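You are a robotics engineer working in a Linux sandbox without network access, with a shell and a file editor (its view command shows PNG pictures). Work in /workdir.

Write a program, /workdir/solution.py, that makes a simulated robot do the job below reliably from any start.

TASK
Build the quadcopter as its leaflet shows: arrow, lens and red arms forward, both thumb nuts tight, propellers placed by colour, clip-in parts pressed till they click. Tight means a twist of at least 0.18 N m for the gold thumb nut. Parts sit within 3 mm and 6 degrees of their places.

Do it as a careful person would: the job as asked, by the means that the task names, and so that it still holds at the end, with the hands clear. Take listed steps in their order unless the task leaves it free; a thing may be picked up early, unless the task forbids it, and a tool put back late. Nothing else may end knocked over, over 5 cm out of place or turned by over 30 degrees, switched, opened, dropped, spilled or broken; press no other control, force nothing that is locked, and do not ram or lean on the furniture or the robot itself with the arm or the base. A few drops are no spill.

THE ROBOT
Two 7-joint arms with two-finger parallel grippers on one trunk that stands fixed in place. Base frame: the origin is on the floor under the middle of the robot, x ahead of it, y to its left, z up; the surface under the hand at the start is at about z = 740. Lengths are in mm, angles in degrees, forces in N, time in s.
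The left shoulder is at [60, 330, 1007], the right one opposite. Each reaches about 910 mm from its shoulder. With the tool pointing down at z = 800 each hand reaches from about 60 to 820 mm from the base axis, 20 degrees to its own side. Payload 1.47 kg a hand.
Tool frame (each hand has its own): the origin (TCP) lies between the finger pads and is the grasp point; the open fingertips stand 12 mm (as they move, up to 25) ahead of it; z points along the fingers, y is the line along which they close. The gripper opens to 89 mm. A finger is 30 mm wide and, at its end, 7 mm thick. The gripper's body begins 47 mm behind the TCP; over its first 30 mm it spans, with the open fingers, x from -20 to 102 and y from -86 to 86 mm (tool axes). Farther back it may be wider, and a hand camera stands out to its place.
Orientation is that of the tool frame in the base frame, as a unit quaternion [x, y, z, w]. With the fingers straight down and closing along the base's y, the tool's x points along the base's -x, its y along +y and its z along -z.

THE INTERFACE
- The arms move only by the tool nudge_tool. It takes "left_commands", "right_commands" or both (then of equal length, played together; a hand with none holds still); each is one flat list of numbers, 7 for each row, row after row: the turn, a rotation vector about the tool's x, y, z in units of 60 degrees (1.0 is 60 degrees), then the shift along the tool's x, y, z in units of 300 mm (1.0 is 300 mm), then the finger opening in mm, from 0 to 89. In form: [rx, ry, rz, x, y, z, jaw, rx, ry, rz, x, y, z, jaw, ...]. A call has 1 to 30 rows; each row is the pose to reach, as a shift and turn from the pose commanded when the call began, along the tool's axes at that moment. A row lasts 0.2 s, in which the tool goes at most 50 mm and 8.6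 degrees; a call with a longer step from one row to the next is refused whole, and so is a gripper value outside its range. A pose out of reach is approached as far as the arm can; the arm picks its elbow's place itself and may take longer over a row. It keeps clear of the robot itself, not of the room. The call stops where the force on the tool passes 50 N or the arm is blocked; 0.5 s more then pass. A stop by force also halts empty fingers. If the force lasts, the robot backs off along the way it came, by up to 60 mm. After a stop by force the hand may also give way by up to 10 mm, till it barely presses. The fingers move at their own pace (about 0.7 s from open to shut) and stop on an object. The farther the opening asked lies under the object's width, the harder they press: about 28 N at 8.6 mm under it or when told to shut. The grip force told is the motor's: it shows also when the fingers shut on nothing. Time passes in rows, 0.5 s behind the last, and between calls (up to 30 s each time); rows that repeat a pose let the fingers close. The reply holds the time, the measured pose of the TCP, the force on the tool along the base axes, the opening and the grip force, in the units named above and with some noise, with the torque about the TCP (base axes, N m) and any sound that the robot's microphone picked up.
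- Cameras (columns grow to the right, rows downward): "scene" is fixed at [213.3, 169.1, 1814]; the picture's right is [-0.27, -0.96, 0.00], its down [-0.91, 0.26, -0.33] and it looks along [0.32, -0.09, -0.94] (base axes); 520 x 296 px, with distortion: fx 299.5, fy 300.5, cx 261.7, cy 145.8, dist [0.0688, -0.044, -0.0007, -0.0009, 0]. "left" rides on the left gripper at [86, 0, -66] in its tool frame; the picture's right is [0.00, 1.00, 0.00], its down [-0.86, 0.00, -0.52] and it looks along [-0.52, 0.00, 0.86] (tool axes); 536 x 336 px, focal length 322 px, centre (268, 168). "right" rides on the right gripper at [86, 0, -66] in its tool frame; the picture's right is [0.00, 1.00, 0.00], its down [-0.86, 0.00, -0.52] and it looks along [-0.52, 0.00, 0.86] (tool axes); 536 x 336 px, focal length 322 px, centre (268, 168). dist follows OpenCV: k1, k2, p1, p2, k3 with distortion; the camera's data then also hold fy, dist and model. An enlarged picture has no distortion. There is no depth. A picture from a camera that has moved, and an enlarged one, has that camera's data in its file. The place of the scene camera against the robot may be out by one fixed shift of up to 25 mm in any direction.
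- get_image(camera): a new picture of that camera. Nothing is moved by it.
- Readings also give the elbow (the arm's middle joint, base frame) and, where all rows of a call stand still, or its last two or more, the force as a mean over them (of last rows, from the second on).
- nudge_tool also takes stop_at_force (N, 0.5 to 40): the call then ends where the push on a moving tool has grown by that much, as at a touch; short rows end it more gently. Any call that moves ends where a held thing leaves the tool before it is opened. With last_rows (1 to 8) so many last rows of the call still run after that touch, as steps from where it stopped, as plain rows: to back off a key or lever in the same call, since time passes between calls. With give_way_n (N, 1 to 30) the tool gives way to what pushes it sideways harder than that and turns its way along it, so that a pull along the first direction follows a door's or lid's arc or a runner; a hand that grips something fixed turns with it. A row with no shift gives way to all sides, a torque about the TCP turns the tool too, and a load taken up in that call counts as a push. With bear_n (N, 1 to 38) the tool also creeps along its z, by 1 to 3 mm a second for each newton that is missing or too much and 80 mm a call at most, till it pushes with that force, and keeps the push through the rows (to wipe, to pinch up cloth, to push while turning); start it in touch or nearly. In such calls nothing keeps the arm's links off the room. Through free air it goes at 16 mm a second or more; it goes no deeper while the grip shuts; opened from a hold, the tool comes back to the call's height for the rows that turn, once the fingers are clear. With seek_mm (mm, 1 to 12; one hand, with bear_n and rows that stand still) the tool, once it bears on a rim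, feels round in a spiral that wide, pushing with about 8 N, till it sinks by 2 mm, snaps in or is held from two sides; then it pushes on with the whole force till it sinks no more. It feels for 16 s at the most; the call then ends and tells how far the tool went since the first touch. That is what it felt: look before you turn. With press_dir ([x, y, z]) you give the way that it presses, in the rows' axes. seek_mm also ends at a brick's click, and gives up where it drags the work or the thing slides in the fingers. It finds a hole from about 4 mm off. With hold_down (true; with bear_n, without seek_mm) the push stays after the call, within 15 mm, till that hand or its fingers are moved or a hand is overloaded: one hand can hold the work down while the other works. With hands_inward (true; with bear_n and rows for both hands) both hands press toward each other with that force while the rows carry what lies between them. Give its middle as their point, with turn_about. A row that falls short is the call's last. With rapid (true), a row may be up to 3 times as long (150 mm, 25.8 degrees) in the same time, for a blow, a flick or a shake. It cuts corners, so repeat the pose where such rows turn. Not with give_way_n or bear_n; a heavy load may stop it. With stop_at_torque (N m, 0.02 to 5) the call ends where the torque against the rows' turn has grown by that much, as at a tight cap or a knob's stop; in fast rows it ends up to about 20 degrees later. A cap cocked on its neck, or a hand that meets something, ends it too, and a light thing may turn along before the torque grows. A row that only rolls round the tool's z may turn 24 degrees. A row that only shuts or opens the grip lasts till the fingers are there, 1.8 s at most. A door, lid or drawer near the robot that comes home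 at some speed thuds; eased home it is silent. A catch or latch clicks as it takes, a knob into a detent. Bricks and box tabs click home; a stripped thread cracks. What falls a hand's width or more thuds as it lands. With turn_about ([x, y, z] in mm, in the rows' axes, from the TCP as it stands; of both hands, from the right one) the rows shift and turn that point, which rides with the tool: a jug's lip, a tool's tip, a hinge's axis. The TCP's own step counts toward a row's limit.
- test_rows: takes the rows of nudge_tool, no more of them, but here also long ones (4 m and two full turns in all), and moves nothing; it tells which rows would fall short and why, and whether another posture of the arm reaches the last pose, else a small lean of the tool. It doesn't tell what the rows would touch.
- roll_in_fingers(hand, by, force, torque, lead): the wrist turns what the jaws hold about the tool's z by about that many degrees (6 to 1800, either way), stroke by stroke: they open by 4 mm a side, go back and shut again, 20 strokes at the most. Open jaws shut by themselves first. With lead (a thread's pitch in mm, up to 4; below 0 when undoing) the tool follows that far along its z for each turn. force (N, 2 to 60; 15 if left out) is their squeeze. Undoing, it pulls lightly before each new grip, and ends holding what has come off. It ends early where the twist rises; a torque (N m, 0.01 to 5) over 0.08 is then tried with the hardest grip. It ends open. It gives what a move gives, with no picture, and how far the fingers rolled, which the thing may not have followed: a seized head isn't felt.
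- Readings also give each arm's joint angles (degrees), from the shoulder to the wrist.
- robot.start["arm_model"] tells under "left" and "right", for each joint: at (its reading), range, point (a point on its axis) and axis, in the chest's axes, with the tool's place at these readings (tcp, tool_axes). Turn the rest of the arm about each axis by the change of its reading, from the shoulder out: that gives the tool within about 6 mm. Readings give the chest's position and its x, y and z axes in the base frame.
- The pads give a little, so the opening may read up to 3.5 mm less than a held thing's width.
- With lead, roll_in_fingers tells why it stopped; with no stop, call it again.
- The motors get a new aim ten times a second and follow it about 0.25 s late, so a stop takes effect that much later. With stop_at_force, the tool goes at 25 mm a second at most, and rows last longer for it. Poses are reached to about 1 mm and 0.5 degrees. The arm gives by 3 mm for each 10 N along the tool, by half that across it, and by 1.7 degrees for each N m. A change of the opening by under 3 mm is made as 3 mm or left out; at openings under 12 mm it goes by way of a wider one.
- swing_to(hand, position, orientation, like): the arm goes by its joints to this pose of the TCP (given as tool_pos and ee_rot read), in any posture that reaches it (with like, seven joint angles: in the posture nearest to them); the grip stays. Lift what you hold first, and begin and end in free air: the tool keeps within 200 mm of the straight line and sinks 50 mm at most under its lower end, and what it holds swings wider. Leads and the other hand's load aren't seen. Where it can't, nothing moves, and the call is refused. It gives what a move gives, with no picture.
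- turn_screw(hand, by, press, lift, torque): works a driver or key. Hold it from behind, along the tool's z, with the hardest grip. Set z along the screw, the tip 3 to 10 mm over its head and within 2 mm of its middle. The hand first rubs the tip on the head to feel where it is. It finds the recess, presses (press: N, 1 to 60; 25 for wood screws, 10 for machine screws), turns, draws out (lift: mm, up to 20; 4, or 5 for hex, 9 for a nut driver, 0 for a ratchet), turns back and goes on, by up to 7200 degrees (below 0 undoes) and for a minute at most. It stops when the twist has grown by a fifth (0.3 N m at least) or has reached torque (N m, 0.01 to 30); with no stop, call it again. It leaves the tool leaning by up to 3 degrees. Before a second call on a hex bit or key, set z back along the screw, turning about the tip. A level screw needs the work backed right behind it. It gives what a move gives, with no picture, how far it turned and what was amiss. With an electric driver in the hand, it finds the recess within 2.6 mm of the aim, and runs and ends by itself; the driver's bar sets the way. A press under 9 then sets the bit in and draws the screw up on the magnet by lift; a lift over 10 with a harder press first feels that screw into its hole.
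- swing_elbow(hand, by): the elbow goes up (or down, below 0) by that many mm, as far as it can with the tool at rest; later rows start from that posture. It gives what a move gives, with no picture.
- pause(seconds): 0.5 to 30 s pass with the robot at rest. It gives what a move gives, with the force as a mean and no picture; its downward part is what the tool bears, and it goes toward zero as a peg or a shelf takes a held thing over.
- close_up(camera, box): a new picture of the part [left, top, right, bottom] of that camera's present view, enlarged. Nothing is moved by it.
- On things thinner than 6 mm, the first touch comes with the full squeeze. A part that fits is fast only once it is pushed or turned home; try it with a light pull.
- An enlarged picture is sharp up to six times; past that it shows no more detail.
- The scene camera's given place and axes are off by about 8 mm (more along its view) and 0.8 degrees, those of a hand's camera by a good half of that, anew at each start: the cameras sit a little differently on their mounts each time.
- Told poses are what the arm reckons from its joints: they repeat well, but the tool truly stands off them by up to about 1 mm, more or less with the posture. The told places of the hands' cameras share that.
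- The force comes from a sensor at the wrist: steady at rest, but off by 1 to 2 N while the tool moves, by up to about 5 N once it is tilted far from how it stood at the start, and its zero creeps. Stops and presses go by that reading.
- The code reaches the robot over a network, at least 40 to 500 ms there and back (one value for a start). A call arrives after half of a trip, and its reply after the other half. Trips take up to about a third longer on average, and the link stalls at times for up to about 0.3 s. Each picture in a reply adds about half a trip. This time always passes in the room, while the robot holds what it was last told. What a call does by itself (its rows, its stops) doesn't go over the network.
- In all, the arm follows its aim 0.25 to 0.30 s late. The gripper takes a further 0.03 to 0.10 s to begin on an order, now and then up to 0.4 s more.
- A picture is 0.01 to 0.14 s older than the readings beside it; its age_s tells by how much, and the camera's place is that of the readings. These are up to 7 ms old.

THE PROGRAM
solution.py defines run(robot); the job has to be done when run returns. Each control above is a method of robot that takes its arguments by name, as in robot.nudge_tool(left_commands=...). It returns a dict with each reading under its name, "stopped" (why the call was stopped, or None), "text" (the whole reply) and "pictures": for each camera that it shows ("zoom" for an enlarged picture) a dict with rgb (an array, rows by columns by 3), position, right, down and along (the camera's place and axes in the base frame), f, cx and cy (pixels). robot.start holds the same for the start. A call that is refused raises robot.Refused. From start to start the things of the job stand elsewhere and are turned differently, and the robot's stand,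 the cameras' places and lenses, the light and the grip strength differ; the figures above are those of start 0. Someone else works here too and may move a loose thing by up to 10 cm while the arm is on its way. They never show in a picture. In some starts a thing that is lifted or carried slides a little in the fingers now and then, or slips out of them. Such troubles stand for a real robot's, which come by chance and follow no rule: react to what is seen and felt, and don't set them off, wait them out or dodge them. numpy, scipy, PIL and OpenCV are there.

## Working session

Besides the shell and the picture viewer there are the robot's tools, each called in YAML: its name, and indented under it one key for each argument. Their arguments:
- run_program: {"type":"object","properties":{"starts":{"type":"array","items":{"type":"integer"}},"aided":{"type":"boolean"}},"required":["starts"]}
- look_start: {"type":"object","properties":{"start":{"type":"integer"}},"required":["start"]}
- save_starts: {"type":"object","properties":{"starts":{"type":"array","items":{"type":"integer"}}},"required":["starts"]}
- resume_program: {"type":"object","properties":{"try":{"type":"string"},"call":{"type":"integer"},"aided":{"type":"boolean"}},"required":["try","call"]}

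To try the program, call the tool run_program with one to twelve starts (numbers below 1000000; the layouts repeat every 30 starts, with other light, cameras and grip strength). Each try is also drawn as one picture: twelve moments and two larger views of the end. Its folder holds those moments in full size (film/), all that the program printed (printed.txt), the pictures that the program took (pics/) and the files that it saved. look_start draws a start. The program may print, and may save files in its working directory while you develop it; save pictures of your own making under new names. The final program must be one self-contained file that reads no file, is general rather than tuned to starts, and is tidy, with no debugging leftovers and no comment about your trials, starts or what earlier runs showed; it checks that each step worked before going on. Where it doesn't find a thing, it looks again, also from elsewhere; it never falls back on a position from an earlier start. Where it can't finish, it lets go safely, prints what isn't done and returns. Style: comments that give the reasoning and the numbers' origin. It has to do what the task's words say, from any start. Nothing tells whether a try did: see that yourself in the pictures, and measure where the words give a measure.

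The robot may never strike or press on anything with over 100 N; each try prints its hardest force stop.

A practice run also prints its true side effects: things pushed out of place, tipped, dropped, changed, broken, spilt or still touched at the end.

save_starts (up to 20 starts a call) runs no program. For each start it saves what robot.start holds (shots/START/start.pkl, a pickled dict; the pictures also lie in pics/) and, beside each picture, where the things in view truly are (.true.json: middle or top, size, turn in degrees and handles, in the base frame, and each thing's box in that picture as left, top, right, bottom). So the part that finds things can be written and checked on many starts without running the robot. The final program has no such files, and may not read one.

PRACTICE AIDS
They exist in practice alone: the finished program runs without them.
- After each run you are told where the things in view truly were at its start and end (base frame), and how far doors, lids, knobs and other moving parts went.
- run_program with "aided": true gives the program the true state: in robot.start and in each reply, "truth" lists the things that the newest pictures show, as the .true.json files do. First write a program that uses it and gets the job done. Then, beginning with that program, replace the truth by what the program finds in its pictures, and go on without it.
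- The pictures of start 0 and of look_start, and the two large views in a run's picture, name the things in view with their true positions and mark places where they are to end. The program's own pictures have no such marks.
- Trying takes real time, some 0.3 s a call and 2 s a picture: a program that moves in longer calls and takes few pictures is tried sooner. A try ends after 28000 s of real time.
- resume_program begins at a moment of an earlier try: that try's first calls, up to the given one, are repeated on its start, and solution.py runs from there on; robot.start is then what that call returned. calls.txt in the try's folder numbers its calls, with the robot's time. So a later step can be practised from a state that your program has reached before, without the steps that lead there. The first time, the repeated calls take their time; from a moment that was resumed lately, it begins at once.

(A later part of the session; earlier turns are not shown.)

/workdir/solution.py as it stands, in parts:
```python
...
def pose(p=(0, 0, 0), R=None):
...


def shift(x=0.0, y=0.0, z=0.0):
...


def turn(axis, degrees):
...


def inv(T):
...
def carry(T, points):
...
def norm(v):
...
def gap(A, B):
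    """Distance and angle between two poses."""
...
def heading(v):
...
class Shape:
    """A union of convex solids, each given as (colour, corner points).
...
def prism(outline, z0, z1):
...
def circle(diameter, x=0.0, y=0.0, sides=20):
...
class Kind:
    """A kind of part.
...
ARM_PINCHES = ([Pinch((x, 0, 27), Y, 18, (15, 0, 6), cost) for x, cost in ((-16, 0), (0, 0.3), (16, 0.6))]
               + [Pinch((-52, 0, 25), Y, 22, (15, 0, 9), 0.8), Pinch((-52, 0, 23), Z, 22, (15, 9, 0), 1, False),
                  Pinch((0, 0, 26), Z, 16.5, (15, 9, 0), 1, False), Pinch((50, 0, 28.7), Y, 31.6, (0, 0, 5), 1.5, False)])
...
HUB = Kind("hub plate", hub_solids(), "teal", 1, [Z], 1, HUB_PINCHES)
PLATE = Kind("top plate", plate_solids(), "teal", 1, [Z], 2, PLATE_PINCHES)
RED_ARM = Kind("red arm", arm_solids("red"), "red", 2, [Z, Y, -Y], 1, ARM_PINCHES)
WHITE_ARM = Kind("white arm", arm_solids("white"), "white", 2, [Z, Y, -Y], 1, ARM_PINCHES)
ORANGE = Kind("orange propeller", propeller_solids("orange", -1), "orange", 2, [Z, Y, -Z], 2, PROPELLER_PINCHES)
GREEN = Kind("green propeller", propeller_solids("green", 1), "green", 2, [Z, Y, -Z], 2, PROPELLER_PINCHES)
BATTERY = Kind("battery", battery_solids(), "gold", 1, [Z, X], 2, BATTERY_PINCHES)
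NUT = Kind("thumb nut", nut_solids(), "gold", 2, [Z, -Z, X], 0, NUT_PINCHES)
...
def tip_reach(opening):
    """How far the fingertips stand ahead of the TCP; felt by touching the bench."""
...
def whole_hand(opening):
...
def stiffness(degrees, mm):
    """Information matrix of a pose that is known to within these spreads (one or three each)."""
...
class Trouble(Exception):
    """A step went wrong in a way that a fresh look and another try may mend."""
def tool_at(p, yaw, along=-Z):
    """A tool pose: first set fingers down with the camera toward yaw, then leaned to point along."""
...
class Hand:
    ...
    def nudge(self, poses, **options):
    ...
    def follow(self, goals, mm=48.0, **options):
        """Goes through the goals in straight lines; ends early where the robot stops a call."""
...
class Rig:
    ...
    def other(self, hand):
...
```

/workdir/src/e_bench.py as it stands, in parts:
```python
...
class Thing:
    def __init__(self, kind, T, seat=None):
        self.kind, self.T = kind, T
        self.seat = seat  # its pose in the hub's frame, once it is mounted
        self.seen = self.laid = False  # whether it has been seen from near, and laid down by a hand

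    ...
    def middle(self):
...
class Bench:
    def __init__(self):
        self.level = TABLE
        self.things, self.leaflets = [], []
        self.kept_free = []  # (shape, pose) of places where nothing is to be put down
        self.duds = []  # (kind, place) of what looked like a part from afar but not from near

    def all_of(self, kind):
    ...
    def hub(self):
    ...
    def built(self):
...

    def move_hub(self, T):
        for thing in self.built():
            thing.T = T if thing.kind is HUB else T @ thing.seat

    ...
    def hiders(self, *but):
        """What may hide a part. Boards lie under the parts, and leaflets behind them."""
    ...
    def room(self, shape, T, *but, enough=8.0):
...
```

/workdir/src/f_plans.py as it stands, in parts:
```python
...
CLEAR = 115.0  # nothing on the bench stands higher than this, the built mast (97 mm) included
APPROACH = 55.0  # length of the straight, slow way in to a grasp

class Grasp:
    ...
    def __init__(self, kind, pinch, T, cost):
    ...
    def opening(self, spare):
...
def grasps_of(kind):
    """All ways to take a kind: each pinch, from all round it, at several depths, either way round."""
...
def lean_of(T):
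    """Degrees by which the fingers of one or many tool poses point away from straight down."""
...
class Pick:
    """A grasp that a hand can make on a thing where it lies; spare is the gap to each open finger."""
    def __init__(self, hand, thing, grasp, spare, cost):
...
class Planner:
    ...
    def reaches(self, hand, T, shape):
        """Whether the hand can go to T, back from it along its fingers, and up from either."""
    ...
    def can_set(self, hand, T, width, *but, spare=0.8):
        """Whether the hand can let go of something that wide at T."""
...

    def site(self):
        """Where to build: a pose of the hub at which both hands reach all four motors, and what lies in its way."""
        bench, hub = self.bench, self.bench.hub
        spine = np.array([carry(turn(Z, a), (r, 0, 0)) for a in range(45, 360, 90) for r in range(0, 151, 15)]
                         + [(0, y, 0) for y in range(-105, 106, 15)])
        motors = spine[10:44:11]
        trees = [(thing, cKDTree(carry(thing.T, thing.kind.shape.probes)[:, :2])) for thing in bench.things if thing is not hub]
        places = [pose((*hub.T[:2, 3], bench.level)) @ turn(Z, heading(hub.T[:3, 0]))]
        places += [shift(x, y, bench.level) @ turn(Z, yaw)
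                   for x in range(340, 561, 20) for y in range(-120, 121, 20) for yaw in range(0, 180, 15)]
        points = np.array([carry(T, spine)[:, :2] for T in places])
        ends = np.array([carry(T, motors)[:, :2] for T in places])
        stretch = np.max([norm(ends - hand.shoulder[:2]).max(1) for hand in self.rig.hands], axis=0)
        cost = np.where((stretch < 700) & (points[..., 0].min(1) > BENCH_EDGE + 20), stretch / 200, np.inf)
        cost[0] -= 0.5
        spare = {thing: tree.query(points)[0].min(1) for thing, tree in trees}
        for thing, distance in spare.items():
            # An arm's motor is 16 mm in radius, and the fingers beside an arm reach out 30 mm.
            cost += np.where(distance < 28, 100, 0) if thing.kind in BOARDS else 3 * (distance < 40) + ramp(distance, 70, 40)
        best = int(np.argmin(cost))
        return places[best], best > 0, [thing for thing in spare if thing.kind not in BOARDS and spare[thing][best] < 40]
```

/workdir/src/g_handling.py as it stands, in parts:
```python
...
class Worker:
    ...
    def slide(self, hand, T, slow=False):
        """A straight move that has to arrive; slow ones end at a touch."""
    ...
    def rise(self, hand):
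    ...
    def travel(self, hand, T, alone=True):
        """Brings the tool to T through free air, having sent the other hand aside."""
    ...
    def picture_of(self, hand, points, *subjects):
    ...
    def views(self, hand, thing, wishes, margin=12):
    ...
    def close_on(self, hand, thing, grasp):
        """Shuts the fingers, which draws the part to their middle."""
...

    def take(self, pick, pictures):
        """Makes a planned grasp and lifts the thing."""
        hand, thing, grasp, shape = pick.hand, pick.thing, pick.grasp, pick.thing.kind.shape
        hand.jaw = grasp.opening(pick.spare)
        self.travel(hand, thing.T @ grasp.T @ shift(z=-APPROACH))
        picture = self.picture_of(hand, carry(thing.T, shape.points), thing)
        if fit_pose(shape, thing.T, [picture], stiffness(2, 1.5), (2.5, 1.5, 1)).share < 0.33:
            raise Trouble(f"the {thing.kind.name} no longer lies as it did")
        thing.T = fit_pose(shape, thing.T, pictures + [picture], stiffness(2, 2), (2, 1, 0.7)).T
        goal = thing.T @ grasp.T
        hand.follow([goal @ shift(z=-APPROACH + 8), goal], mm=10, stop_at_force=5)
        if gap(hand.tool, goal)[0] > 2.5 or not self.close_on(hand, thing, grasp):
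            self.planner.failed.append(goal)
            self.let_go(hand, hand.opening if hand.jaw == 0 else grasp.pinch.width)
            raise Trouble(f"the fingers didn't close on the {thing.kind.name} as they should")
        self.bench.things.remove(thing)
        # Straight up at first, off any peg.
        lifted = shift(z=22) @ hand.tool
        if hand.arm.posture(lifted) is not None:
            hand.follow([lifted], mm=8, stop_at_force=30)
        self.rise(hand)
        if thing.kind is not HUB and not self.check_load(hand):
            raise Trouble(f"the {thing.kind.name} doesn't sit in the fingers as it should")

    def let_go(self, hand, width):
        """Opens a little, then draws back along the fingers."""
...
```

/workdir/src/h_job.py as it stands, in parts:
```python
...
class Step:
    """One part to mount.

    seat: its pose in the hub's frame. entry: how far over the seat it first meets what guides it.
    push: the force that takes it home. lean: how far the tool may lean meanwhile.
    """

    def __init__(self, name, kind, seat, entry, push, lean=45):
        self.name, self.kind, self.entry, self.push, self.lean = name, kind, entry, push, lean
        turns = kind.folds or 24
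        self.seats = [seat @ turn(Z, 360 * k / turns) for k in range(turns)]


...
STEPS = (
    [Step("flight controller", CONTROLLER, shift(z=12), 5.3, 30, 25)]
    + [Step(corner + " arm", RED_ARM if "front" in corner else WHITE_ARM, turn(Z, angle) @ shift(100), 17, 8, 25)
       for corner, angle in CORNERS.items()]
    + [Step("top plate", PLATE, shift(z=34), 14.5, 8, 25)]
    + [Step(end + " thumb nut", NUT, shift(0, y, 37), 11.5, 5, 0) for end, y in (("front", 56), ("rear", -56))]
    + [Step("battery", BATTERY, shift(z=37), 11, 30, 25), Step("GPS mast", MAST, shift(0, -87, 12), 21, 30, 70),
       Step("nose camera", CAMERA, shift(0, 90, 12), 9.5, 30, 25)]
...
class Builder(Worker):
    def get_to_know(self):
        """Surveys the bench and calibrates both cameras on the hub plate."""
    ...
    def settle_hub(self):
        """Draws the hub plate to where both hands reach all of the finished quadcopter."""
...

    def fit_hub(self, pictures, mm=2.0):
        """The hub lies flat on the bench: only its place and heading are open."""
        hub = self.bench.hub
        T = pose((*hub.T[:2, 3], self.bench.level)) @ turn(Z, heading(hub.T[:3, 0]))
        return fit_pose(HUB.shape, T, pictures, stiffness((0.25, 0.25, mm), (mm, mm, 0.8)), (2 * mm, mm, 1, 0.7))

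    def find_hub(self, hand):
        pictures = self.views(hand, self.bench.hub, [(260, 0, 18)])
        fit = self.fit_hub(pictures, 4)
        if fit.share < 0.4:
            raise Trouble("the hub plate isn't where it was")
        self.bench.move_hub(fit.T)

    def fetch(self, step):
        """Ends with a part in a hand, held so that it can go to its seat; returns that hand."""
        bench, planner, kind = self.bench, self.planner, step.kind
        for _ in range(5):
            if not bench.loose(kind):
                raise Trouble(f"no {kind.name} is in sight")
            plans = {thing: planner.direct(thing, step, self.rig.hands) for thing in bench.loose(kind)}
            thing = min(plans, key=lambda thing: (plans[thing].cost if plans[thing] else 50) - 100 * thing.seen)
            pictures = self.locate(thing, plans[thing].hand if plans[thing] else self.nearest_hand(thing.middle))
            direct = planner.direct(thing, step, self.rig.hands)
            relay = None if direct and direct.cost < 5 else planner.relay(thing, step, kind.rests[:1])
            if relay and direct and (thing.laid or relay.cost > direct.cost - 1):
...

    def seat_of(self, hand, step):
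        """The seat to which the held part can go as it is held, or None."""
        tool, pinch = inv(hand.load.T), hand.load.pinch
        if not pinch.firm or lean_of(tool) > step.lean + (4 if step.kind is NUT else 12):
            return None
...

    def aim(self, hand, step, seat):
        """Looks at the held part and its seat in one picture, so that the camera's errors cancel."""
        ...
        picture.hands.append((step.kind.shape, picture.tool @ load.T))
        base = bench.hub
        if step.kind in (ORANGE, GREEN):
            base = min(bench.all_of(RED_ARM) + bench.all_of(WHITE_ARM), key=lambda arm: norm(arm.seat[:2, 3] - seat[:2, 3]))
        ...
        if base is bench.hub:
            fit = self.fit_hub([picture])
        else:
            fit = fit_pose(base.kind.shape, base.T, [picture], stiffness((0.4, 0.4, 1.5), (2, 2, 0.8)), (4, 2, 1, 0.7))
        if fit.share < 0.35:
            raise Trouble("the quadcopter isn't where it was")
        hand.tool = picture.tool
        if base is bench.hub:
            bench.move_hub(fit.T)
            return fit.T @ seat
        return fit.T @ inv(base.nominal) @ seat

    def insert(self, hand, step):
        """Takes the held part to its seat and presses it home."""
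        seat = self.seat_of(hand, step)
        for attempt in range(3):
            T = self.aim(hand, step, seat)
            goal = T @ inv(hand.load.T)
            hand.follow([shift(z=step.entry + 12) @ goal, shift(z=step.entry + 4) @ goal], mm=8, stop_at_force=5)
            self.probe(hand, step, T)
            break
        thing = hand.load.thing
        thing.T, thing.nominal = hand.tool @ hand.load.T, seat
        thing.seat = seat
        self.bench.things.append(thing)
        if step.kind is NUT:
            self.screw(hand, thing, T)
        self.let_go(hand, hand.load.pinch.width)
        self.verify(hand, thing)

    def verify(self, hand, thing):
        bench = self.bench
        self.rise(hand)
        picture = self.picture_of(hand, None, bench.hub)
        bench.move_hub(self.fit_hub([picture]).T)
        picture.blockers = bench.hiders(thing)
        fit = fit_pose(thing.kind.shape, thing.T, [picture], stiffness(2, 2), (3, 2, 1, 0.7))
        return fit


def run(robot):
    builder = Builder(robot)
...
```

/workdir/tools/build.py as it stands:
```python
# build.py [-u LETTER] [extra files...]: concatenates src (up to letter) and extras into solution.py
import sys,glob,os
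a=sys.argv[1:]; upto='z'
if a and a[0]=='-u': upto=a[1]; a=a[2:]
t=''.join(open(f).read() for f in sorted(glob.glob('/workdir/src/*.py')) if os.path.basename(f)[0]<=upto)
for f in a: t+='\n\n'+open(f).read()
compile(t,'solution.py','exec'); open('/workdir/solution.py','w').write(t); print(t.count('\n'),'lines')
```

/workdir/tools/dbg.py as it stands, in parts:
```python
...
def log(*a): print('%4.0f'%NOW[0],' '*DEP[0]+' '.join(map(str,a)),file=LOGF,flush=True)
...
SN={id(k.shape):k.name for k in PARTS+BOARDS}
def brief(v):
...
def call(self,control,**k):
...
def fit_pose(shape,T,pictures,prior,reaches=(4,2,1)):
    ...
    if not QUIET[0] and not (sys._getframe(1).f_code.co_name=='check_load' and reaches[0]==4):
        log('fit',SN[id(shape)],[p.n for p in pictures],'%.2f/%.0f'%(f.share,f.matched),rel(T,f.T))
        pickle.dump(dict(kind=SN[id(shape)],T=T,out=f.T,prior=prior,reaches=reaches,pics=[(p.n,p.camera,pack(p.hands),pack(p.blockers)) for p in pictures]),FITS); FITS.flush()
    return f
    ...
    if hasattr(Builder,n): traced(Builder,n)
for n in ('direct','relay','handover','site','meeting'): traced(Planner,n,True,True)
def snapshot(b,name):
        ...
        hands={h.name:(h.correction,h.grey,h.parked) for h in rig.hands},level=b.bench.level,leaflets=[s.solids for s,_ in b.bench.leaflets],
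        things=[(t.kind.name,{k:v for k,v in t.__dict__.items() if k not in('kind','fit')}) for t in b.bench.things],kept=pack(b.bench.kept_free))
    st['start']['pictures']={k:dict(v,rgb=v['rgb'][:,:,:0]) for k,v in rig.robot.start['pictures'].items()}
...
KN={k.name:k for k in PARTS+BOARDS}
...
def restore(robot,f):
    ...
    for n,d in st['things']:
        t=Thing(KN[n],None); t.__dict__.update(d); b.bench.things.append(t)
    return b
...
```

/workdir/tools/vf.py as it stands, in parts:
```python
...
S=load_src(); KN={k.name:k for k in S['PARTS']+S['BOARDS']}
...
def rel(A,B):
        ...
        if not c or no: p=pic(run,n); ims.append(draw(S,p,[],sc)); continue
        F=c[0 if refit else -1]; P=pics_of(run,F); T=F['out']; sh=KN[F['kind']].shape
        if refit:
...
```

View /workdir/view/m.png

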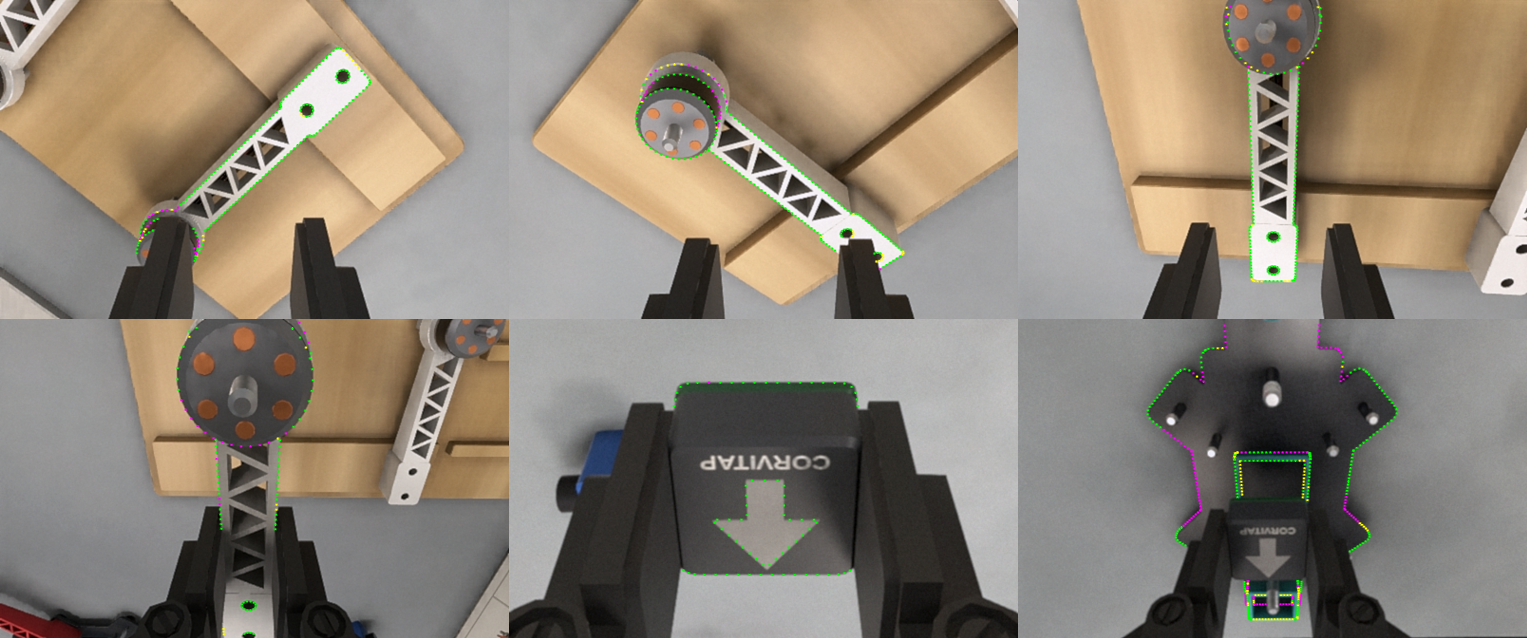

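resume_program:
  try: "013_start24"
  call: 152

```text
start 24: the program crashed; ended at 659 s after 122 calls; force stops 0; side effects: quad hub is still touched; quad arm rear left is still touched; quad nut is still touched; picture: runs/014_start24/film.png
truly, at the start (base frame, mm): quadcopter hub plate middle [522.0, 15.0, 764.0], turned 114.0 degrees; red motor arm middle [525.0, 175.0, 766.0], turned 148.0 degrees; red motor arm middle [601.0, 336.0, 779.0], turned 91.0 degrees; white motor arm middle [545.0, 335.0, 779.0], turned 91.0 degrees; white motor arm middle [657.0, 336.0, 779.0], turned 91.0 degrees; top plate middle [802.0, 402.0, 758.0], turned -4.0 degrees; orange push-on propeller middle [532.0, -322.0, 761.0], turned 5.0 degrees; green push-on propeller middle [631.0, -312.0, 761.0], turned 5.0 degrees; orange push-on propeller middle [681.0, -308.0, 761.0], turned 5.0 degrees; green push-on propeller middle [582.0, -317.0, 761.0], turned 5.0 degrees; flight controller middle [725.0, -49.0, 748.0], turned 34.0 degrees; gold thumb nut middle [699.0, -158.0, 751.0], turned 119.0 degrees; gold thumb nut middle [727.0, -332.0, 759.0], turned -45.0 degrees; clip-in battery middle [406.0, -155.0, 753.0], turned 20.0 degrees; nose camera middle [678.0, 54.0, 755.0], turned -51.0 degrees; gps mast middle [572.0, -135.0, 762.0], turned -5.0 degrees
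truly, at the end (base frame, mm): quadcopter hub plate middle [255.0, -1.0, 764.0], turned -72.0 degrees; red motor arm middle [341.0, -45.0, 771.0], turned -26.0 degrees; red motor arm middle [297.0, 85.0, 771.0], turned 63.0 degrees; white motor arm middle [165.0, 40.0, 771.0], turned 156.0 degrees; white motor arm middle [210.0, -91.0, 771.0], turned -114.0 degrees; top plate middle [253.0, -1.0, 780.0], turned 108.0 degrees; orange push-on propeller middle [532.0, -322.0, 761.0], turned 5.0 degrees; green push-on propeller middle [631.0, -312.0, 761.0], turned 5.0 degrees; orange push-on propeller middle [681.0, -308.0, 761.0], turned 5.0 degrees; green push-on propeller middle [582.0, -317.0, 761.0], turned 5.0 degrees; gold thumb nut middle [306.0, 16.0, 787.0], turned -127.0 degrees; gold thumb nut middle [412.0, 22.0, 814.0], turned -33.0 degrees; clip-in battery middle [347.0, -211.0, 753.0], turned 86.0 degrees; nose camera middle [678.0, 54.0, 755.0], turned -51.0 degrees; gps mast middle [572.0, -135.0, 762.0], turned -5.0 degrees; brass bearing spacer middle [527.0, 565.0, 763.0], turned 90.0 degrees
Traceback (most recent call last):
  File "solution.py", line 1944, in run
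    for step in STEPS[3:]: b.insert(b.fetch(step),step)
                           ~~~~~~~~^^^^^^^^^^^^^^^^^^^^
  File "solution.py", line 1883, in w
    try: r=fn(self,*a,**k)
           ~~^^^^^^^^^^^^^
  File "solution.py", line 1782, in insert
    T = self.aim(hand, step, seat)
  File "solution.py", line 1883, in w
    try: r=fn(self,*a,**k)
           ~~^^^^^^^^^^^^^
  File "solution.py", line 1771, in aim
    raise Trouble("the quadcopter isn't where it was")
<run_path>.Trouble: the quadcopter isn't where it was
```

```bash
cd /workdir && grep -v "direct ->" runs/014_start24/log.txt | cut -c1-330
```

```text
 267 fetch(rear left arm) #153
 267  locate(white arm@[543.5 335.7 747.3] y91 t2, left) #153
 274   fit white arm [1, 2] 0.84/613 d[-0.3 -1.  -1.2] r[-1.1  0.9 -0. ]
 274  take(Pick(left w18 mid[-16.   0.  27.] lean1 inpart0 roll92 spare8 cost0.8), [2]) #157
 278   fit white arm [3] 0.96/290 d[ 0.9 -0.5  1.7] r[-0.1 -0.6 -0.2]
 278   fit white arm [1, 2, 3] 0.87/895 d[ 0.1 -0.4  0.5] r[-0.2 -0.1 -0.1]
 286   fit white arm [4] 0.80/117 d[0.7 0.  0.3] r[ 0.  -0.2  0.1]
 286 insert(left, rear left arm) #165
 286  aim(left, rear left arm, [-70.7 -70.7   0. ] y-135 t0) #165
 290   fit white arm [5] 0.78/112 d[0.4 0.3 0.1] r[ 0.4  0.7 -0.1]
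 290   fit hub plate [5] 0.78/208 d[ 0.1  0.3 -0. ] r[ 0.1 -0.   0.2]
 296  #171 nudge_tool stopped in row 9 (left hand): touch F [ 0.1 -0.7  1.5] open 18.0
 300  PROBE z1.3 F2, z1.1 F3, z0.9 F6, z0.8 F9 | end [0.3 0.6 0.8] [-1.3  1.3  8.6] 18.0
 303  verify(left, white arm@[430.3 -50.7 739.4] y-45 t1) #176
 304   fit hub plate [6] 0.68/358 d[ 0.8  0.4 -0.1] r[-0.  -0.  -0.1]
 304   fit white arm [6] 0.86/279 d[0.9 0.8 2.1] r[0.4 1.7 0. ]
 304 fetch(rear right arm) #178
 304  locate(white arm@[651.7 337.4 748.3] y91 t9, left) #178
 310   fit white arm [7, 8] 0.86/630 d[-0.1 -5.4 -0.9] r[-8.5  1.1  0.2]
 310  take(Pick(left w18 mid[-16.   0.  27.] lean0 inpart0 roll-88 spare8 cost0.9), [2]) #182
 315   fit white arm [9] 0.81/313 d[-0.6 -0.4  1.2] r[-0.6 -0.1 -0.2]
 315   fit white arm [7, 8, 9] 0.83/932 d[ 0.  -0.1  0.1] r[-0.1 -0.2 -0.1]
 322   fit white arm [10] 0.93/129 d[-0.6  0.1  0.3] r[ 0.  -0.2  0.2]
 322 insert(left, rear right arm) #190
 322  aim(left, rear right arm, [ 70.7 -70.7   0. ] y-45 t0) #190
 327   fit white arm [11] 0.89/124 d[-0.2 -0.  -0.1] r[-0.1  0.3 -0. ]
 327   fit hub plate [11] 0.98/302 d[-0.8  0.3  0.3] r[-0. -0.  0.]
 333  #196 nudge_tool stopped in row 9 (left hand): touch F [ 0.2 -0.4  0.6] open 18.0
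 337  PROBE z0.8 F1, z0.7 F3, z0.6 F6, z0.6 F9 | end [-0.5 -0.7  0.6] [-2.   0.7  9.3] 18.0
 340  verify(left, white arm@[429.1  89.4 739.7] y45 t0) #201
 342   fit hub plate [12] 0.90/300 d[ 0.8 -0.2  0.3] r[-0.  -0.  -0.1]
 342   fit white arm [12] 0.89/353 d[-1.7 -0.2  1.6] r[ 0.1  1.3 -0.3]
 342 fetch(top plate) #203
 342  locate(top plate@[801.5 400.3 749.4] y176 t11, left) #203
 351   fit top plate [13, 14] 0.94/1475 d[0.  0.3 1.3] r[-0.6  1.6  0.1]
 351  take(Pick(left w75 mid[0. 0. 9.] lean12 inpart15 roll-12 spare8 cost3.1), [2]) #207
 357   fit top plate [15] 0.68/573 d[-0.4  0.2  0.5] r[ 0.  -0.2 -0. ]
 357   fit top plate [13, 14, 15] 0.84/2011 d[-0.1 -0.  -0.1] r[-0.  -0.1 -0. ]
 366   fit top plate [16] 0.70/415 d[-0.3 -0.3 -0.1] r[-0.2  0.2  0. ]
 366 insert(left, top plate) #215
 366  aim(left, top plate, [ 0.  0. 34.] y0 t0) #215
 372   fit top plate [17] 0.63/371 d[0.  0.  0.1] r[ 0.  -0.2 -0.1]
 372   fit hub plate [17] 0.67/203 d[-0.8 -0.3  0.8] r[ 0.1 -0.   0.1]
 378  #222 nudge_tool stopped in row 8 (left hand): touch F [ 0.1 -0.8  0.3] open 74.7
 381  PROBE z-0.5 F1, z-0.6 F3, z-0.7 F7, z-0.7 F10 | end [-0.  -0.7 -0.7] [-2.5  1.8  9.9] 74.7
 384  verify(left, top plate@[359.4  19.6 772.9] y90 t0) #227
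 386   fit hub plate [18] 0.75/324 d[ 0.2 -0.   0.5] r[ 0.  -0.1  0. ]
 386   fit top plate [18] 0.70/589 d[-0.1 -0.3  0.5] r[ 0.1  0.3 -0.2]
 386 fetch(front thumb nut) #229
 386  locate(thumb nut@[ 698.6 -160.6  737.3] y-0 t2, right) #229
 397   fit thumb nut [19, 20] 0.85/176 d[0.9 0.8 0.8] r[ 2.  -0.2  3. ]
 397   recognise thumb nut ('0.85/174', '[ 699.6 -159.7  738.1] y4 t0')
 397  take(Pick(right w26 mid[ 0.   0.  16.9] lean0 inpart0 roll3 spare8 cost0.7), [2]) #234
 400   fit thumb nut [21] 0.96/103 d[-0.2  0.1 -0.1] r[-0.1 -0.   0.1]
 400   fit thumb nut [19, 20, 21] 0.86/271 d[-0.1  0.1  0.2] r[0.2 0.3 0.3]
 408   fit thumb nut [22] 0.90/71 d[-0.  -0.1  0.2] r[ 0.1 -0.6  0.1]
 408 insert(right, front thumb nut) #242
 408  aim(right, front thumb nut, [ 0. 56. 37.] y-105 t0) #242
 412   fit thumb nut [23] 0.67/54 d[-0.5 -0.1  0.2] r[-0.2  0.6  0. ]
 412   fit hub plate [23] 0.57/30 d[ 0.5 -0.8 -0.1] r[-0.  -0.   0.7]
 417  #248 nudge_tool stopped in row 4 (right hand): touch F [0.1 0.6 0.1] open 25.2
 423  PROBE z9.2 F0, z9.1 F3, z8.7 F5, z4.6 F-2, z4.6 F2, z4.6 F7 | end [-0.2 -0.4  4.6] [-2.  -2.8  7. ] 24.9
 493  #254 roll_in_fingers fingers rolled: 821.0 | strokes: 7 F [0.  0.4 0.1] open 57.3
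 493  ROLL [ 0.7 -0.6  7.6] [-0.04, -0.01, 0.0] None
 564  #255 roll_in_fingers fingers rolled: 861.0 | strokes: 7 F [0.1 0.5 0. ] open 36.3
 564  ROLL [ 2.2 -2.3  8.2] [-0.05, 0.0, 0.0] None
 631  #256 roll_in_fingers fingers rolled: 563.0 | strokes: 8 | stopped: the twist at the wrist rose to the torque asked for F [0.3 0.4 0.1] open 37.2
 631  ROLL [ 4.7 -4.9  8. ] [-0.03, 0.04, 0.0] the twist at the wrist rose to the torque asked for
 635  verify(right, thumb nut@[303.2  19.4 780.2] y-14 t0) #258
 635   fit hub plate [24] 0.03/11 d[-0.2  2.3  0.1] r[ 0.  -0.   0.9]
 635   fit thumb nut [24] 0.07/7 d[ 1.   0.6 -0.4] r[-0.2  0.2 -0.1]
 635 fetch(rear thumb nut) #259
 635  locate(thumb nut@[ 727.2 -332.5  745.3] y78 t3, right) #259
 643   fit thumb nut [25, 26] 0.88/185 d[-1.2 -0.3  1.6] r[0.7 2.9 1.6]
 643   recognise thumb nut ('0.85/179', '[ 727.6 -333.8  746.8] y4 t1')
 643  take(Pick(right w26 mid[ 0.   0.  16.9] lean1 inpart0 roll5 spare8 cost0.7), [2]) #263
 646   fit thumb nut [27] 0.92/98 d[ 0.3  0.  -0.3] r[-0.1  0.2 -0. ]
 646   fit thumb nut [25, 26, 27] 0.85/266 d[ 0.3 -0.1 -0.2] r[-0.2 -0.5  0.4]
 655   fit thumb nut [28] 0.84/71 d[-0.3  0.3  0. ] r[-0.4  0.2  0. ]
 655 insert(right, rear thumb nut) #271
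 655  aim(right, rear thumb nut, [  0. -56.  37.] y0 t0) #271
 659   fit thumb nut [29] 0.94/79 d[-0.   0.1  0.4] r[0.3 0.2 0. ]
 659   fit hub plate [29] 0.00/0 d[0. 0. 0.] r[-0.  0. -0.]
 659   TROUBLE the quadcopter isn't where it was in aim
```

View /workdir/runs/014_start24/film.png

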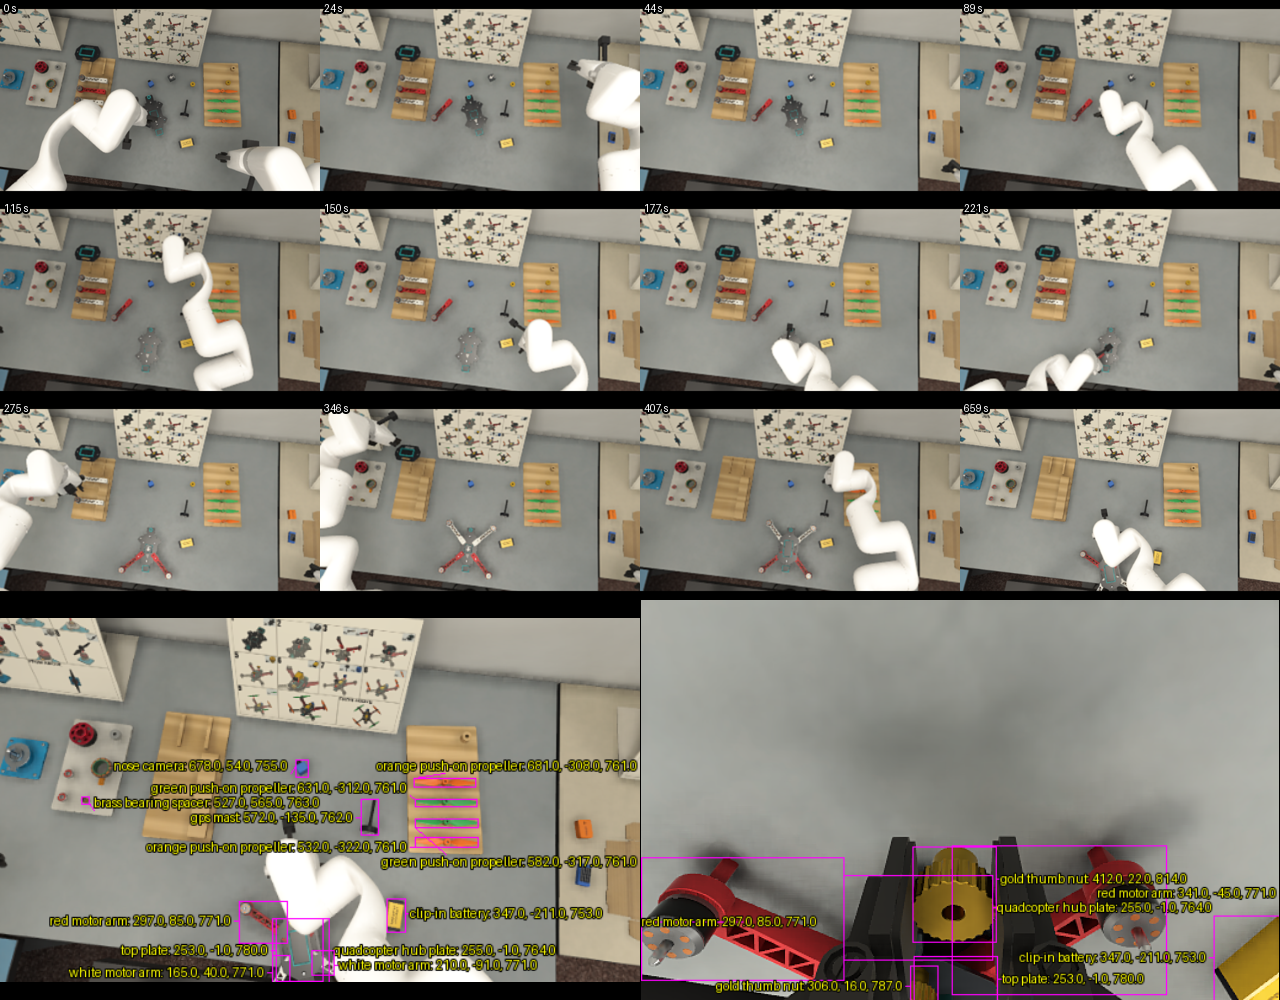

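```bash
cd /workdir && python3 - <<'EOF'
f='src/e_bench.py'; t=open(f).read()
t=t.replace('''    def __init__(self, kind, T, seat=None):
        self.kind, self.T = kind, T
        self.seat = seat  # its pose in the hub's frame, once it is mounted
''','''    def __init__(self, kind, T):
        self.kind, self.T = kind, T
        self.step = self.seat = None  # once it is mounted: by which step, and its pose in the hub's frame
        self.fast = False  # whether it has clicked, or is tight
''')
t=t.replace('''    def move_hub(self, T):''','''    def assembly(self):
        """The hub and what is fixed on it, as one kind, and the things that it is made of."""
        things = [thing for thing in self.built() if thing.kind not in (ORANGE, GREEN, NUT)]
        if things != self.assembled[1]:
            solids = [(colour, points if thing.kind is HUB else carry(thing.seat, points))
                      for thing in things for colour, points in thing.kind.shape.solids]
            self.assembled = Kind("quadcopter", solids, "teal", 1, [Z], 1), things
        return self.assembled

    def move_hub(self, T):''')
t=t.replace('''        self.duds = []''','''        self.assembled = None, []
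        self.duds = []''')
open(f,'w').write(t)

f='src/f_plans.py'; t=open(f).read()
t=t.replace('''    def site(self):''','''    def steadying(self, turner, nut):
        """How one hand stands over a nut and the other holds a far motor arm meanwhile: (pose, pick) or None."""
        holder, bench = self.rig.other(turner), self.bench
        # Half-way through its range, the wrist can roll either way.
        over = tool_at(carry(nut.T, (0, 0, NUT_GRIP)), heading(nut.middle - turner.shoulder))
        if not self.reaches(turner, over, whole_hand(40)):
            return None
        options = []
        for arm in bench.all_of(RED_ARM) + bench.all_of(WHITE_ARM):
            for grasp in grasps_of(arm.kind)[0]:
                T = arm.T @ grasp.T
                if grasp.pinch is ARM_PINCHES[2] and grasp.cost < 1 and lean_of(T) < 47 and holder.side * (T[1, 3] - over[1, 3]) > 0:
                    apart = norm(carry(T, (0, 0, -250)) - carry(over, (0, 0, -250)))
                    options.append((lean_of(T) / 30 - min(apart, 330) / 50, len(options), arm, grasp))
        for cost, _, arm, grasp in sorted(options):
            T = arm.T @ grasp.T
            if (grasp.fits and room(whole_hand(grasp.opening(8)), T, [(SWEPT, over)], 12) > 10
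                    and self.can_set(holder, T, grasp.opening(4), arm)):
                return over, Pick(holder, arm, grasp, 8, cost)
        return None

    def site(self):''')
t=t.replace('''APPROACH = 55.0''','''# Height of the TCP over a nut's underside while it is turned: the fingertips then pass 2.5 mm
# over the battery's frame, which stands 11 mm high.
NUT_GRIP = 13.5 + tip_reach(26)
SWEPT = Shape([("body", prism(circle(100), -46, 25)), ("body", prism(circle(216), -300, -46))])  # by a rolling hand
APPROACH = 55.0''')
t=t.replace("for yaw in range(0, 180, 15)]","for yaw in range(60, 121, 15)]")
t=t.replace('''        cost[0] -= 0.5
''','''        # With the studs one behind the other, either hand can turn a nut while the other holds an arm.
        cost[0] += -0.5 if abs(hub.T[0, 1]) > 0.85 else np.inf
''')
open(f,'w').write(t)

f='src/g_handling.py'; t=open(f).read()
old=t[t.index('    def take(self, pick, pictures):'):t.index('        self.bench.things.remove(thing)\n        # Straight')]
new='''    def grip(self, pick, pictures, alone=True):
        """Makes a planned grasp, after a last look from just before it."""
        hand, thing, grasp, shape = pick.hand, pick.thing, pick.grasp, pick.thing.kind.shape
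        hand.jaw = grasp.opening(pick.spare)
        self.travel(hand, thing.T @ grasp.T @ shift(z=-APPROACH), alone)
        picture = self.picture_of(hand, carry(thing.T, shape.points), thing)
        if fit_pose(shape, thing.T, [picture], stiffness(2, 1.5), (2.5, 1.5, 1)).share < 0.33:
            raise Trouble(f"the {thing.kind.name} no longer lies as it did")
        thing.T = fit_pose(shape, thing.T, pictures + [picture], stiffness(2, 2) if pictures else stiffness(0.5, 1), (2, 1, 0.7)).T
        goal = thing.T @ grasp.T
        hand.follow([goal @ shift(z=-APPROACH + 8), goal], mm=10, stop_at_force=5)
        if gap(hand.tool, goal)[0] > 2.5 or not self.close_on(hand, thing, grasp):
            self.planner.failed.append(goal)
            self.let_go(hand, hand.opening if hand.jaw == 0 else grasp.pinch.width)
            raise Trouble(f"the fingers didn't close on the {thing.kind.name} as they should")

    def take(self, pick, pictures):
        hand, thing = pick.hand, pick.thing
        self.grip(pick, pictures)
'''
t=t.replace(old,new)
open(f,'w').write(t)

f='src/h_job.py'; t=open(f).read()
t=t.replace('''    entry: how far''','''    entry: how far''')
old=t[t.index('    def fit_hub('):t.index('    def fetch(')]
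new='''    def fit_hub(self, pictures, mm=2.0):
        """Fits all that is built as one. It stands flat on the bench: only its place and heading are open."""
        bench = self.bench
        kind, things = bench.assembly()
        for picture in pictures:
            picture.blockers = bench.hiders(*things)
        T = pose((*bench.hub.T[:2, 3], bench.level)) @ turn(Z, heading(bench.hub.T[:3, 0]))
        fit = fit_pose(kind.shape, T, pictures, stiffness((0.25, 0.25, mm), (mm, mm, 0.8)), (2 * mm, mm, 1, 0.7))
        if fit.share < 0.35:
            raise Trouble("the quadcopter isn't where it was")
        bench.move_hub(fit.T)

    def find_hub(self, hand):
        self.fit_hub(self.views(hand, self.bench.hub, [(260, 0, 18)]), 4)

'''
t=t.replace(old,new)
old=t[t.index('        base = bench.hub\n'):]
new='''        self.fit_hub([picture])
        hand.tool = picture.tool
        # Arms and top plate have some play on their pins, so what goes on them is aimed at them.
        bases = [thing for thing in bench.built() if thing.kind in step.bases]
        if not bases:
            return bench.hub.T @ seat
        base = min(bases, key=lambda thing: norm(thing.seat[:2, 3] - seat[:2, 3]))
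        picture.blockers = bench.hiders(base)
        fit = fit_pose(base.kind.shape, base.T, [picture], stiffness((0.3, 0.3, 0.8), (0.7, 0.7, 0.3)), (2.5, 1.5, 1, 0.7))
        return fit.T @ inv(base.seat) @ seat

    def push(self, hand, zero, force, floor):
        """Presses straight down in small steps, till a click, that force or that height of the tool."""
        trace = []
        for _ in range(25):
            load = hand.force - zero
            trace.append('%.1f:%.0f' % (hand.tool[2, 3] - floor, load[2]))
            if load[2] > force or hand.tool[2, 3] < floor:
                break
            # The arm gives 0.15 mm to a newton from the side; most of that is given up at each step.
            reply = hand.nudge([shift(*0.1 * load[:2], -1.5) @ hand.tool] * 2)
            if "heard" in reply["text"]:
                log('PUSH', *trace, '%.1f CLICK' % (hand.tool[2, 3] - floor), hand.force - zero)
                return True
        log('PUSH', *trace, hand.force - zero)
        return False

    def ease_off(self, hand, zero):
        """Takes the spring out of the arm, or it would plunge when the fingers open."""
        for _ in range(3):
            load = hand.force - zero
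            if norm(load) > 4:
                hand.nudge([pose(load * (0.15, 0.15, 0.28)) @ hand.tool] * 2)

    def insert(self, hand, step):
        """Takes the held part to its seat and presses it home."""
        seat, load = self.seat_of(hand, step), hand.load
        T = self.aim(hand, step, seat)
        goal = T @ inv(load.T)
        hand.follow([shift(z=step.entry + 12) @ goal, shift(z=step.entry + 4) @ goal], mm=8, stop_at_force=5)
        zero = hand.force
        hand.follow([shift(z=-4) @ goal], mm=3, stop_at_force=3)
        clicked = self.push(hand, zero, step.push, goal[2, 3] - 5)
        self.ease_off(hand, zero)
        log('END', rel(T, hand.tool @ load.T), hand.force - zero)
        thing = load.thing
        thing.T, thing.step, thing.seat, thing.fast = self.bench.hub.T @ seat, step, seat, clicked
        self.bench.things.append(thing)
        self.let_go(hand, load.pinch.width)
        self.verify(hand, thing)
        if step.kind is NUT:
            self.tighten(hand, thing)

    def tighten(self, hand, nut):
        bench = self.bench
        for turner in (hand, self.rig.other(hand)):
            plan = self.planner.steadying(turner, nut)
            if plan:
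                break
        else:
            raise Trouble("the hands have no room to turn the nut and hold the quadcopter")
        over, pick = plan
        turner.jaw = 38
        self.travel(turner, shift(z=35) @ over)
        self.grip(pick, [], alone=False)
        picture = self.picture_of(turner, carry(nut.T, NUT.shape.points), nut)
        fit = fit_pose(NUT.shape, shift(z=4.5) @ nut.T, [picture], stiffness(0.5, (1.5, 1.5, 0.5)), (3, 2, 1, 0.7))
        over = pose(fit.T[:3, 3] - nut.T[:3, 3]) @ over
        self.slide(turner, over, slow=True)
        for _ in range(4):
            reply = self.rig.call("roll_in_fingers", hand=turner.name, by=1800, force=15, torque=0.28, lead=1.0)
            log('ROLL', rel(over, turner.tool), reply[turner.name + '_torque'], reply['stopped'], pick.hand.force)
            if reply["stopped"]:
                break
        self.let_go(turner, 28)
        self.let_go(pick.hand, 18)
        self.verify(turner, nut)

    def verify(self, hand, thing):
        bench = self.bench
        self.rise(hand)
        picture = self.picture_of(hand, None)
        self.fit_hub([picture])
        picture.blockers = bench.hiders(thing)
        fit = fit_pose(thing.kind.shape, thing.T, [picture], stiffness(2, 2), (3, 2, 1, 0.7))
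        return fit


def run(robot):
    builder = Builder(robot)
    builder.get_to_know()
    builder.settle_hub()
    for step in STEPS:
        builder.insert(builder.fetch(step), step)
'''
t=t.replace(old,new)
t=t.replace('''        turns = kind.folds or 24
''','''        self.bases = {BATTERY: [PLATE], ORANGE: [RED_ARM, WHITE_ARM], GREEN: [RED_ARM, WHITE_ARM]}.get(kind, [])
        turns = kind.folds or 24
''')
t=t.replace("11.5, 5, 0)","11.5, 8, 25)").replace("(4 if step.kind is NUT else 12)","12")
t=t.replace(", 30, 25)",", 35, 25)").replace("21, 30, 70","21, 35, 70")
open(f,'w').write(t)

f='tools/dbg.py'; t=open(f).read()
t=t.replace("log('fit',SN[id(shape)],","log('fit',SN.get(id(shape),'quad'),").replace("dict(kind=SN[id(shape)],T=T","dict(kind=SN.get(id(shape),'quad'),solids=None if id(shape) in SN else shape.solids,T=T")
t=t.replace("{k:v for k,v in t.__dict__.items() if k not in('kind','fit')}","{k:(STEPS.index(v) if k=='step' and v else v) for k,v in t.__dict__.items() if k not in('kind','fit')}")
t=t.replace("t.__dict__.update(d); b.bench","t.__dict__.update(d); t.step=None if t.step is None else STEPS[t.step]; b.bench")
t=t.replace("for n in ('direct','relay','handover','site','meeting')","for n in ('relay','handover','site','meeting','steadying')")
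open(f,'w').write(t)
f='tools/vf.py'; t=open(f).read()
t=t.replace("sh=KN[F['kind']].shape","sh=KN[F['kind']].shape if F['kind'] in KN else S['Shape'](F['solids'])")
open(f,'w').write(t)
EOF
cat > tools/xr.py <<'EOF'
def run(robot):
    b=restore(robot,'/workdir/runs/014_start24/s06.pkl')
    for step in STEPS[6:]: b.insert(b.fetch(step),step)
EOF
python3 tools/build.py tools/dbg.py tools/xr.py; sed -n '227,231p' runs/014_start24/calls.txt | cut -c1-150
mkdir -p /tmp/o && cd /tmp/o && cat > t.py <<'EOF'
exec(open('/workdir/solution.py').read())
import time
b=restore(None,'/workdir/runs/014_start24/s06.pkl')
t0=time.time(); k,th=b.bench.assembly(); print(time.time()-t0,len(k.shape.planes),len(k.shape.edges))
for st in STEPS[6:8]:
  for h in b.rig.hands:
    n=Thing(NUT,b.bench.hub.T@st.seats[0]); t0=time.time(); p=b.planner.steadying(h,n); print(h.name,brief(p),time.time()-t0)
print(b.rig.left.arm.range)
EOF
OMP_NUM_THREADS=1 python3 t.py
```

```text
2012 lines
227 384.5 s nudge_tool
228 385.5 s nudge_tool
229 385.7 s get_image
230 389.9 s swing_to
231 392.9 s swing_to
0.2533712387084961 1064 11400
left ([302.8  19.9 814.6] y-52 t180, Pick(right w18 mid[16.  0. 27.] lean15 inpart15 roll-72 spare8 cost-4.1)) 0.7916998863220215
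right ([302.8  19.9 814.6] y55 t180, Pick(left w18 mid[16.  0. 27.] lean15 inpart15 roll67 spare8 cost-4.1)) 0.029041051864624023
left None 0.13492441177368164
right None 0.055580854415893555
[[-175.  175.]
 [-116.  118.]
 [-175.  175.]
 [  -3.  181.]
 [-175.  175.]
 [ -95.  178.]
 [-175.  175.]]
```

```bash
cd /workdir && python3 - <<'EOF'
f='src/f_plans.py'; t=open(f).read()
t=t.replace("if grasp.pinch is ARM_PINCHES[2] and grasp.cost < 1 and lean_of(T) < 47 and holder.side * (T[1, 3] - over[1, 3]) > 0:","if grasp.pinch.middle[0] > 0 and lean_of(T) < 40 and holder.side * (T[1, 3] - over[1, 3]) > 0:")
t=t.replace("options.append((lean_of(T) / 30 - min(apart, 330) / 50, len(options), arm, grasp))","options.append((grasp.cost + lean_of(T) / 30 - min(apart, 280) / 50, len(options), arm, grasp))")
open(f,'w').write(t)
EOF
python3 tools/build.py tools/dbg.py tools/xr.py; cd /tmp/o; OMP_NUM_THREADS=1 python3 t.py | head -5
```

```text
2012 lines
0.2696969509124756 1064 11400
left ([302.8  19.9 814.6] y-52 t180, Pick(right w18 mid[16.  0. 27.] lean15 inpart15 roll-72 spare8 cost-3.5)) 0.8617880344390869
right ([302.8  19.9 814.6] y55 t180, Pick(left w18 mid[16.  0. 27.] lean15 inpart15 roll68 spare8 cost-3.5)) 0.05082583427429199
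left ([414.8  19.8 814.5] y-41 t180, Pick(right w32 mid[50.   0.  28.7] lean38 inpart38 roll-59 spare8 cost-1.2)) 0.48999905586242676
right ([414.8  19.8 814.5] y45 t180, Pick(left w32 mid[50.   0.  28.7] lean37 inpart38 roll55 spare8 cost-2.7)) 0.0795600414276123
```

resume_program:
  try: "014_start24"
  call: 229

```text
start 24: the program crashed; ended at 828 s after 94 calls; force stops 0; side effects: quad arm rear right is still touched; picture: runs/015_start24/film.png
truly, at the start (base frame, mm): quadcopter hub plate middle [522.0, 15.0, 764.0], turned 114.0 degrees; red motor arm middle [525.0, 175.0, 766.0], turned 148.0 degrees; red motor arm middle [601.0, 336.0, 779.0], turned 91.0 degrees; white motor arm middle [545.0, 335.0, 779.0], turned 91.0 degrees; white motor arm middle [657.0, 336.0, 779.0], turned 91.0 degrees; top plate middle [802.0, 402.0, 758.0], turned -4.0 degrees; orange push-on propeller middle [532.0, -322.0, 761.0], turned 5.0 degrees; green push-on propeller middle [631.0, -312.0, 761.0], turned 5.0 degrees; orange push-on propeller middle [681.0, -308.0, 761.0], turned 5.0 degrees; green push-on propeller middle [582.0, -317.0, 761.0], turned 5.0 degrees; flight controller middle [725.0, -49.0, 748.0], turned 34.0 degrees; gold thumb nut middle [699.0, -158.0, 751.0], turned 119.0 degrees; gold thumb nut middle [727.0, -332.0, 759.0], turned -45.0 degrees; clip-in battery middle [406.0, -155.0, 753.0], turned 20.0 degrees; nose camera middle [678.0, 54.0, 755.0], turned -51.0 degrees; gps mast middle [572.0, -135.0, 762.0], turned -5.0 degrees
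truly, at the end (base frame, mm): quadcopter hub plate middle [380.0, 47.0, 784.0], turned 89.0 degrees; red motor arm middle [314.0, 117.0, 794.0], turned 133.0 degrees; red motor arm middle [312.0, -21.0, 778.0], turned -136.0 degrees; white motor arm middle [449.0, -23.0, 791.0], turned -45.0 degrees; white motor arm middle [451.0, 115.0, 806.0], turned 45.0 degrees; top plate middle [380.0, 46.0, 801.0], turned -91.0 degrees; orange push-on propeller middle [532.0, -322.0, 761.0], turned 5.0 degrees; green push-on propeller middle [631.0, -312.0, 761.0], turned 5.0 degrees; orange push-on propeller middle [681.0, -308.0, 761.0], turned 5.0 degrees; green push-on propeller middle [582.0, -317.0, 761.0], turned 5.0 degrees; gold thumb nut middle [324.0, 47.0, 803.0], turned 43.0 degrees; gold thumb nut middle [436.0, 43.0, 813.0], turned -64.0 degrees; clip-in battery middle [406.0, -155.0, 753.0], turned 20.0 degrees; nose camera middle [678.0, 54.0, 755.0], turned -51.0 degrees; gps mast middle [572.0, -135.0, 762.0], turned -5.0 degrees; arm board middle [624.0, 336.0, 749.0], turned -89.0 degrees
Traceback (most recent call last):
  File "solution.py", line 2012, in run
    for step in STEPS[6:]: b.insert(b.fetch(step),step)
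                           ~~~~~~~~^^^^^^^^^^^^^^^^^^^^
  File "solution.py", line 1969, in w
    try: r=fn(self,*a,**k)
           ~~^^^^^^^^^^^^^
  File "solution.py", line 1855, in insert
    self.tighten(hand, thing)
    ~~~~~~~~~~~~^^^^^^^^^^^^^
  File "solution.py", line 1969, in w
    try: r=fn(self,*a,**k)
           ~~^^^^^^^^^^^^^
  File "solution.py", line 1880, in tighten
    self.verify(turner, nut)
    ~~~~~~~~~~~^^^^^^^^^^^^^
  File "solution.py", line 1969, in w
    try: r=fn(self,*a,**k)
           ~~^^^^^^^^^^^^^
  File "solution.py", line 1886, in verify
    self.fit_hub([picture])
    ~~~~~~~~~~~~^^^^^^^^^^^
  File "solution.py", line 1753, in fit_hub
    raise Trouble("the quadcopter isn't where it was")
<run_path>.Trouble: the quadcopter isn't where it was
```

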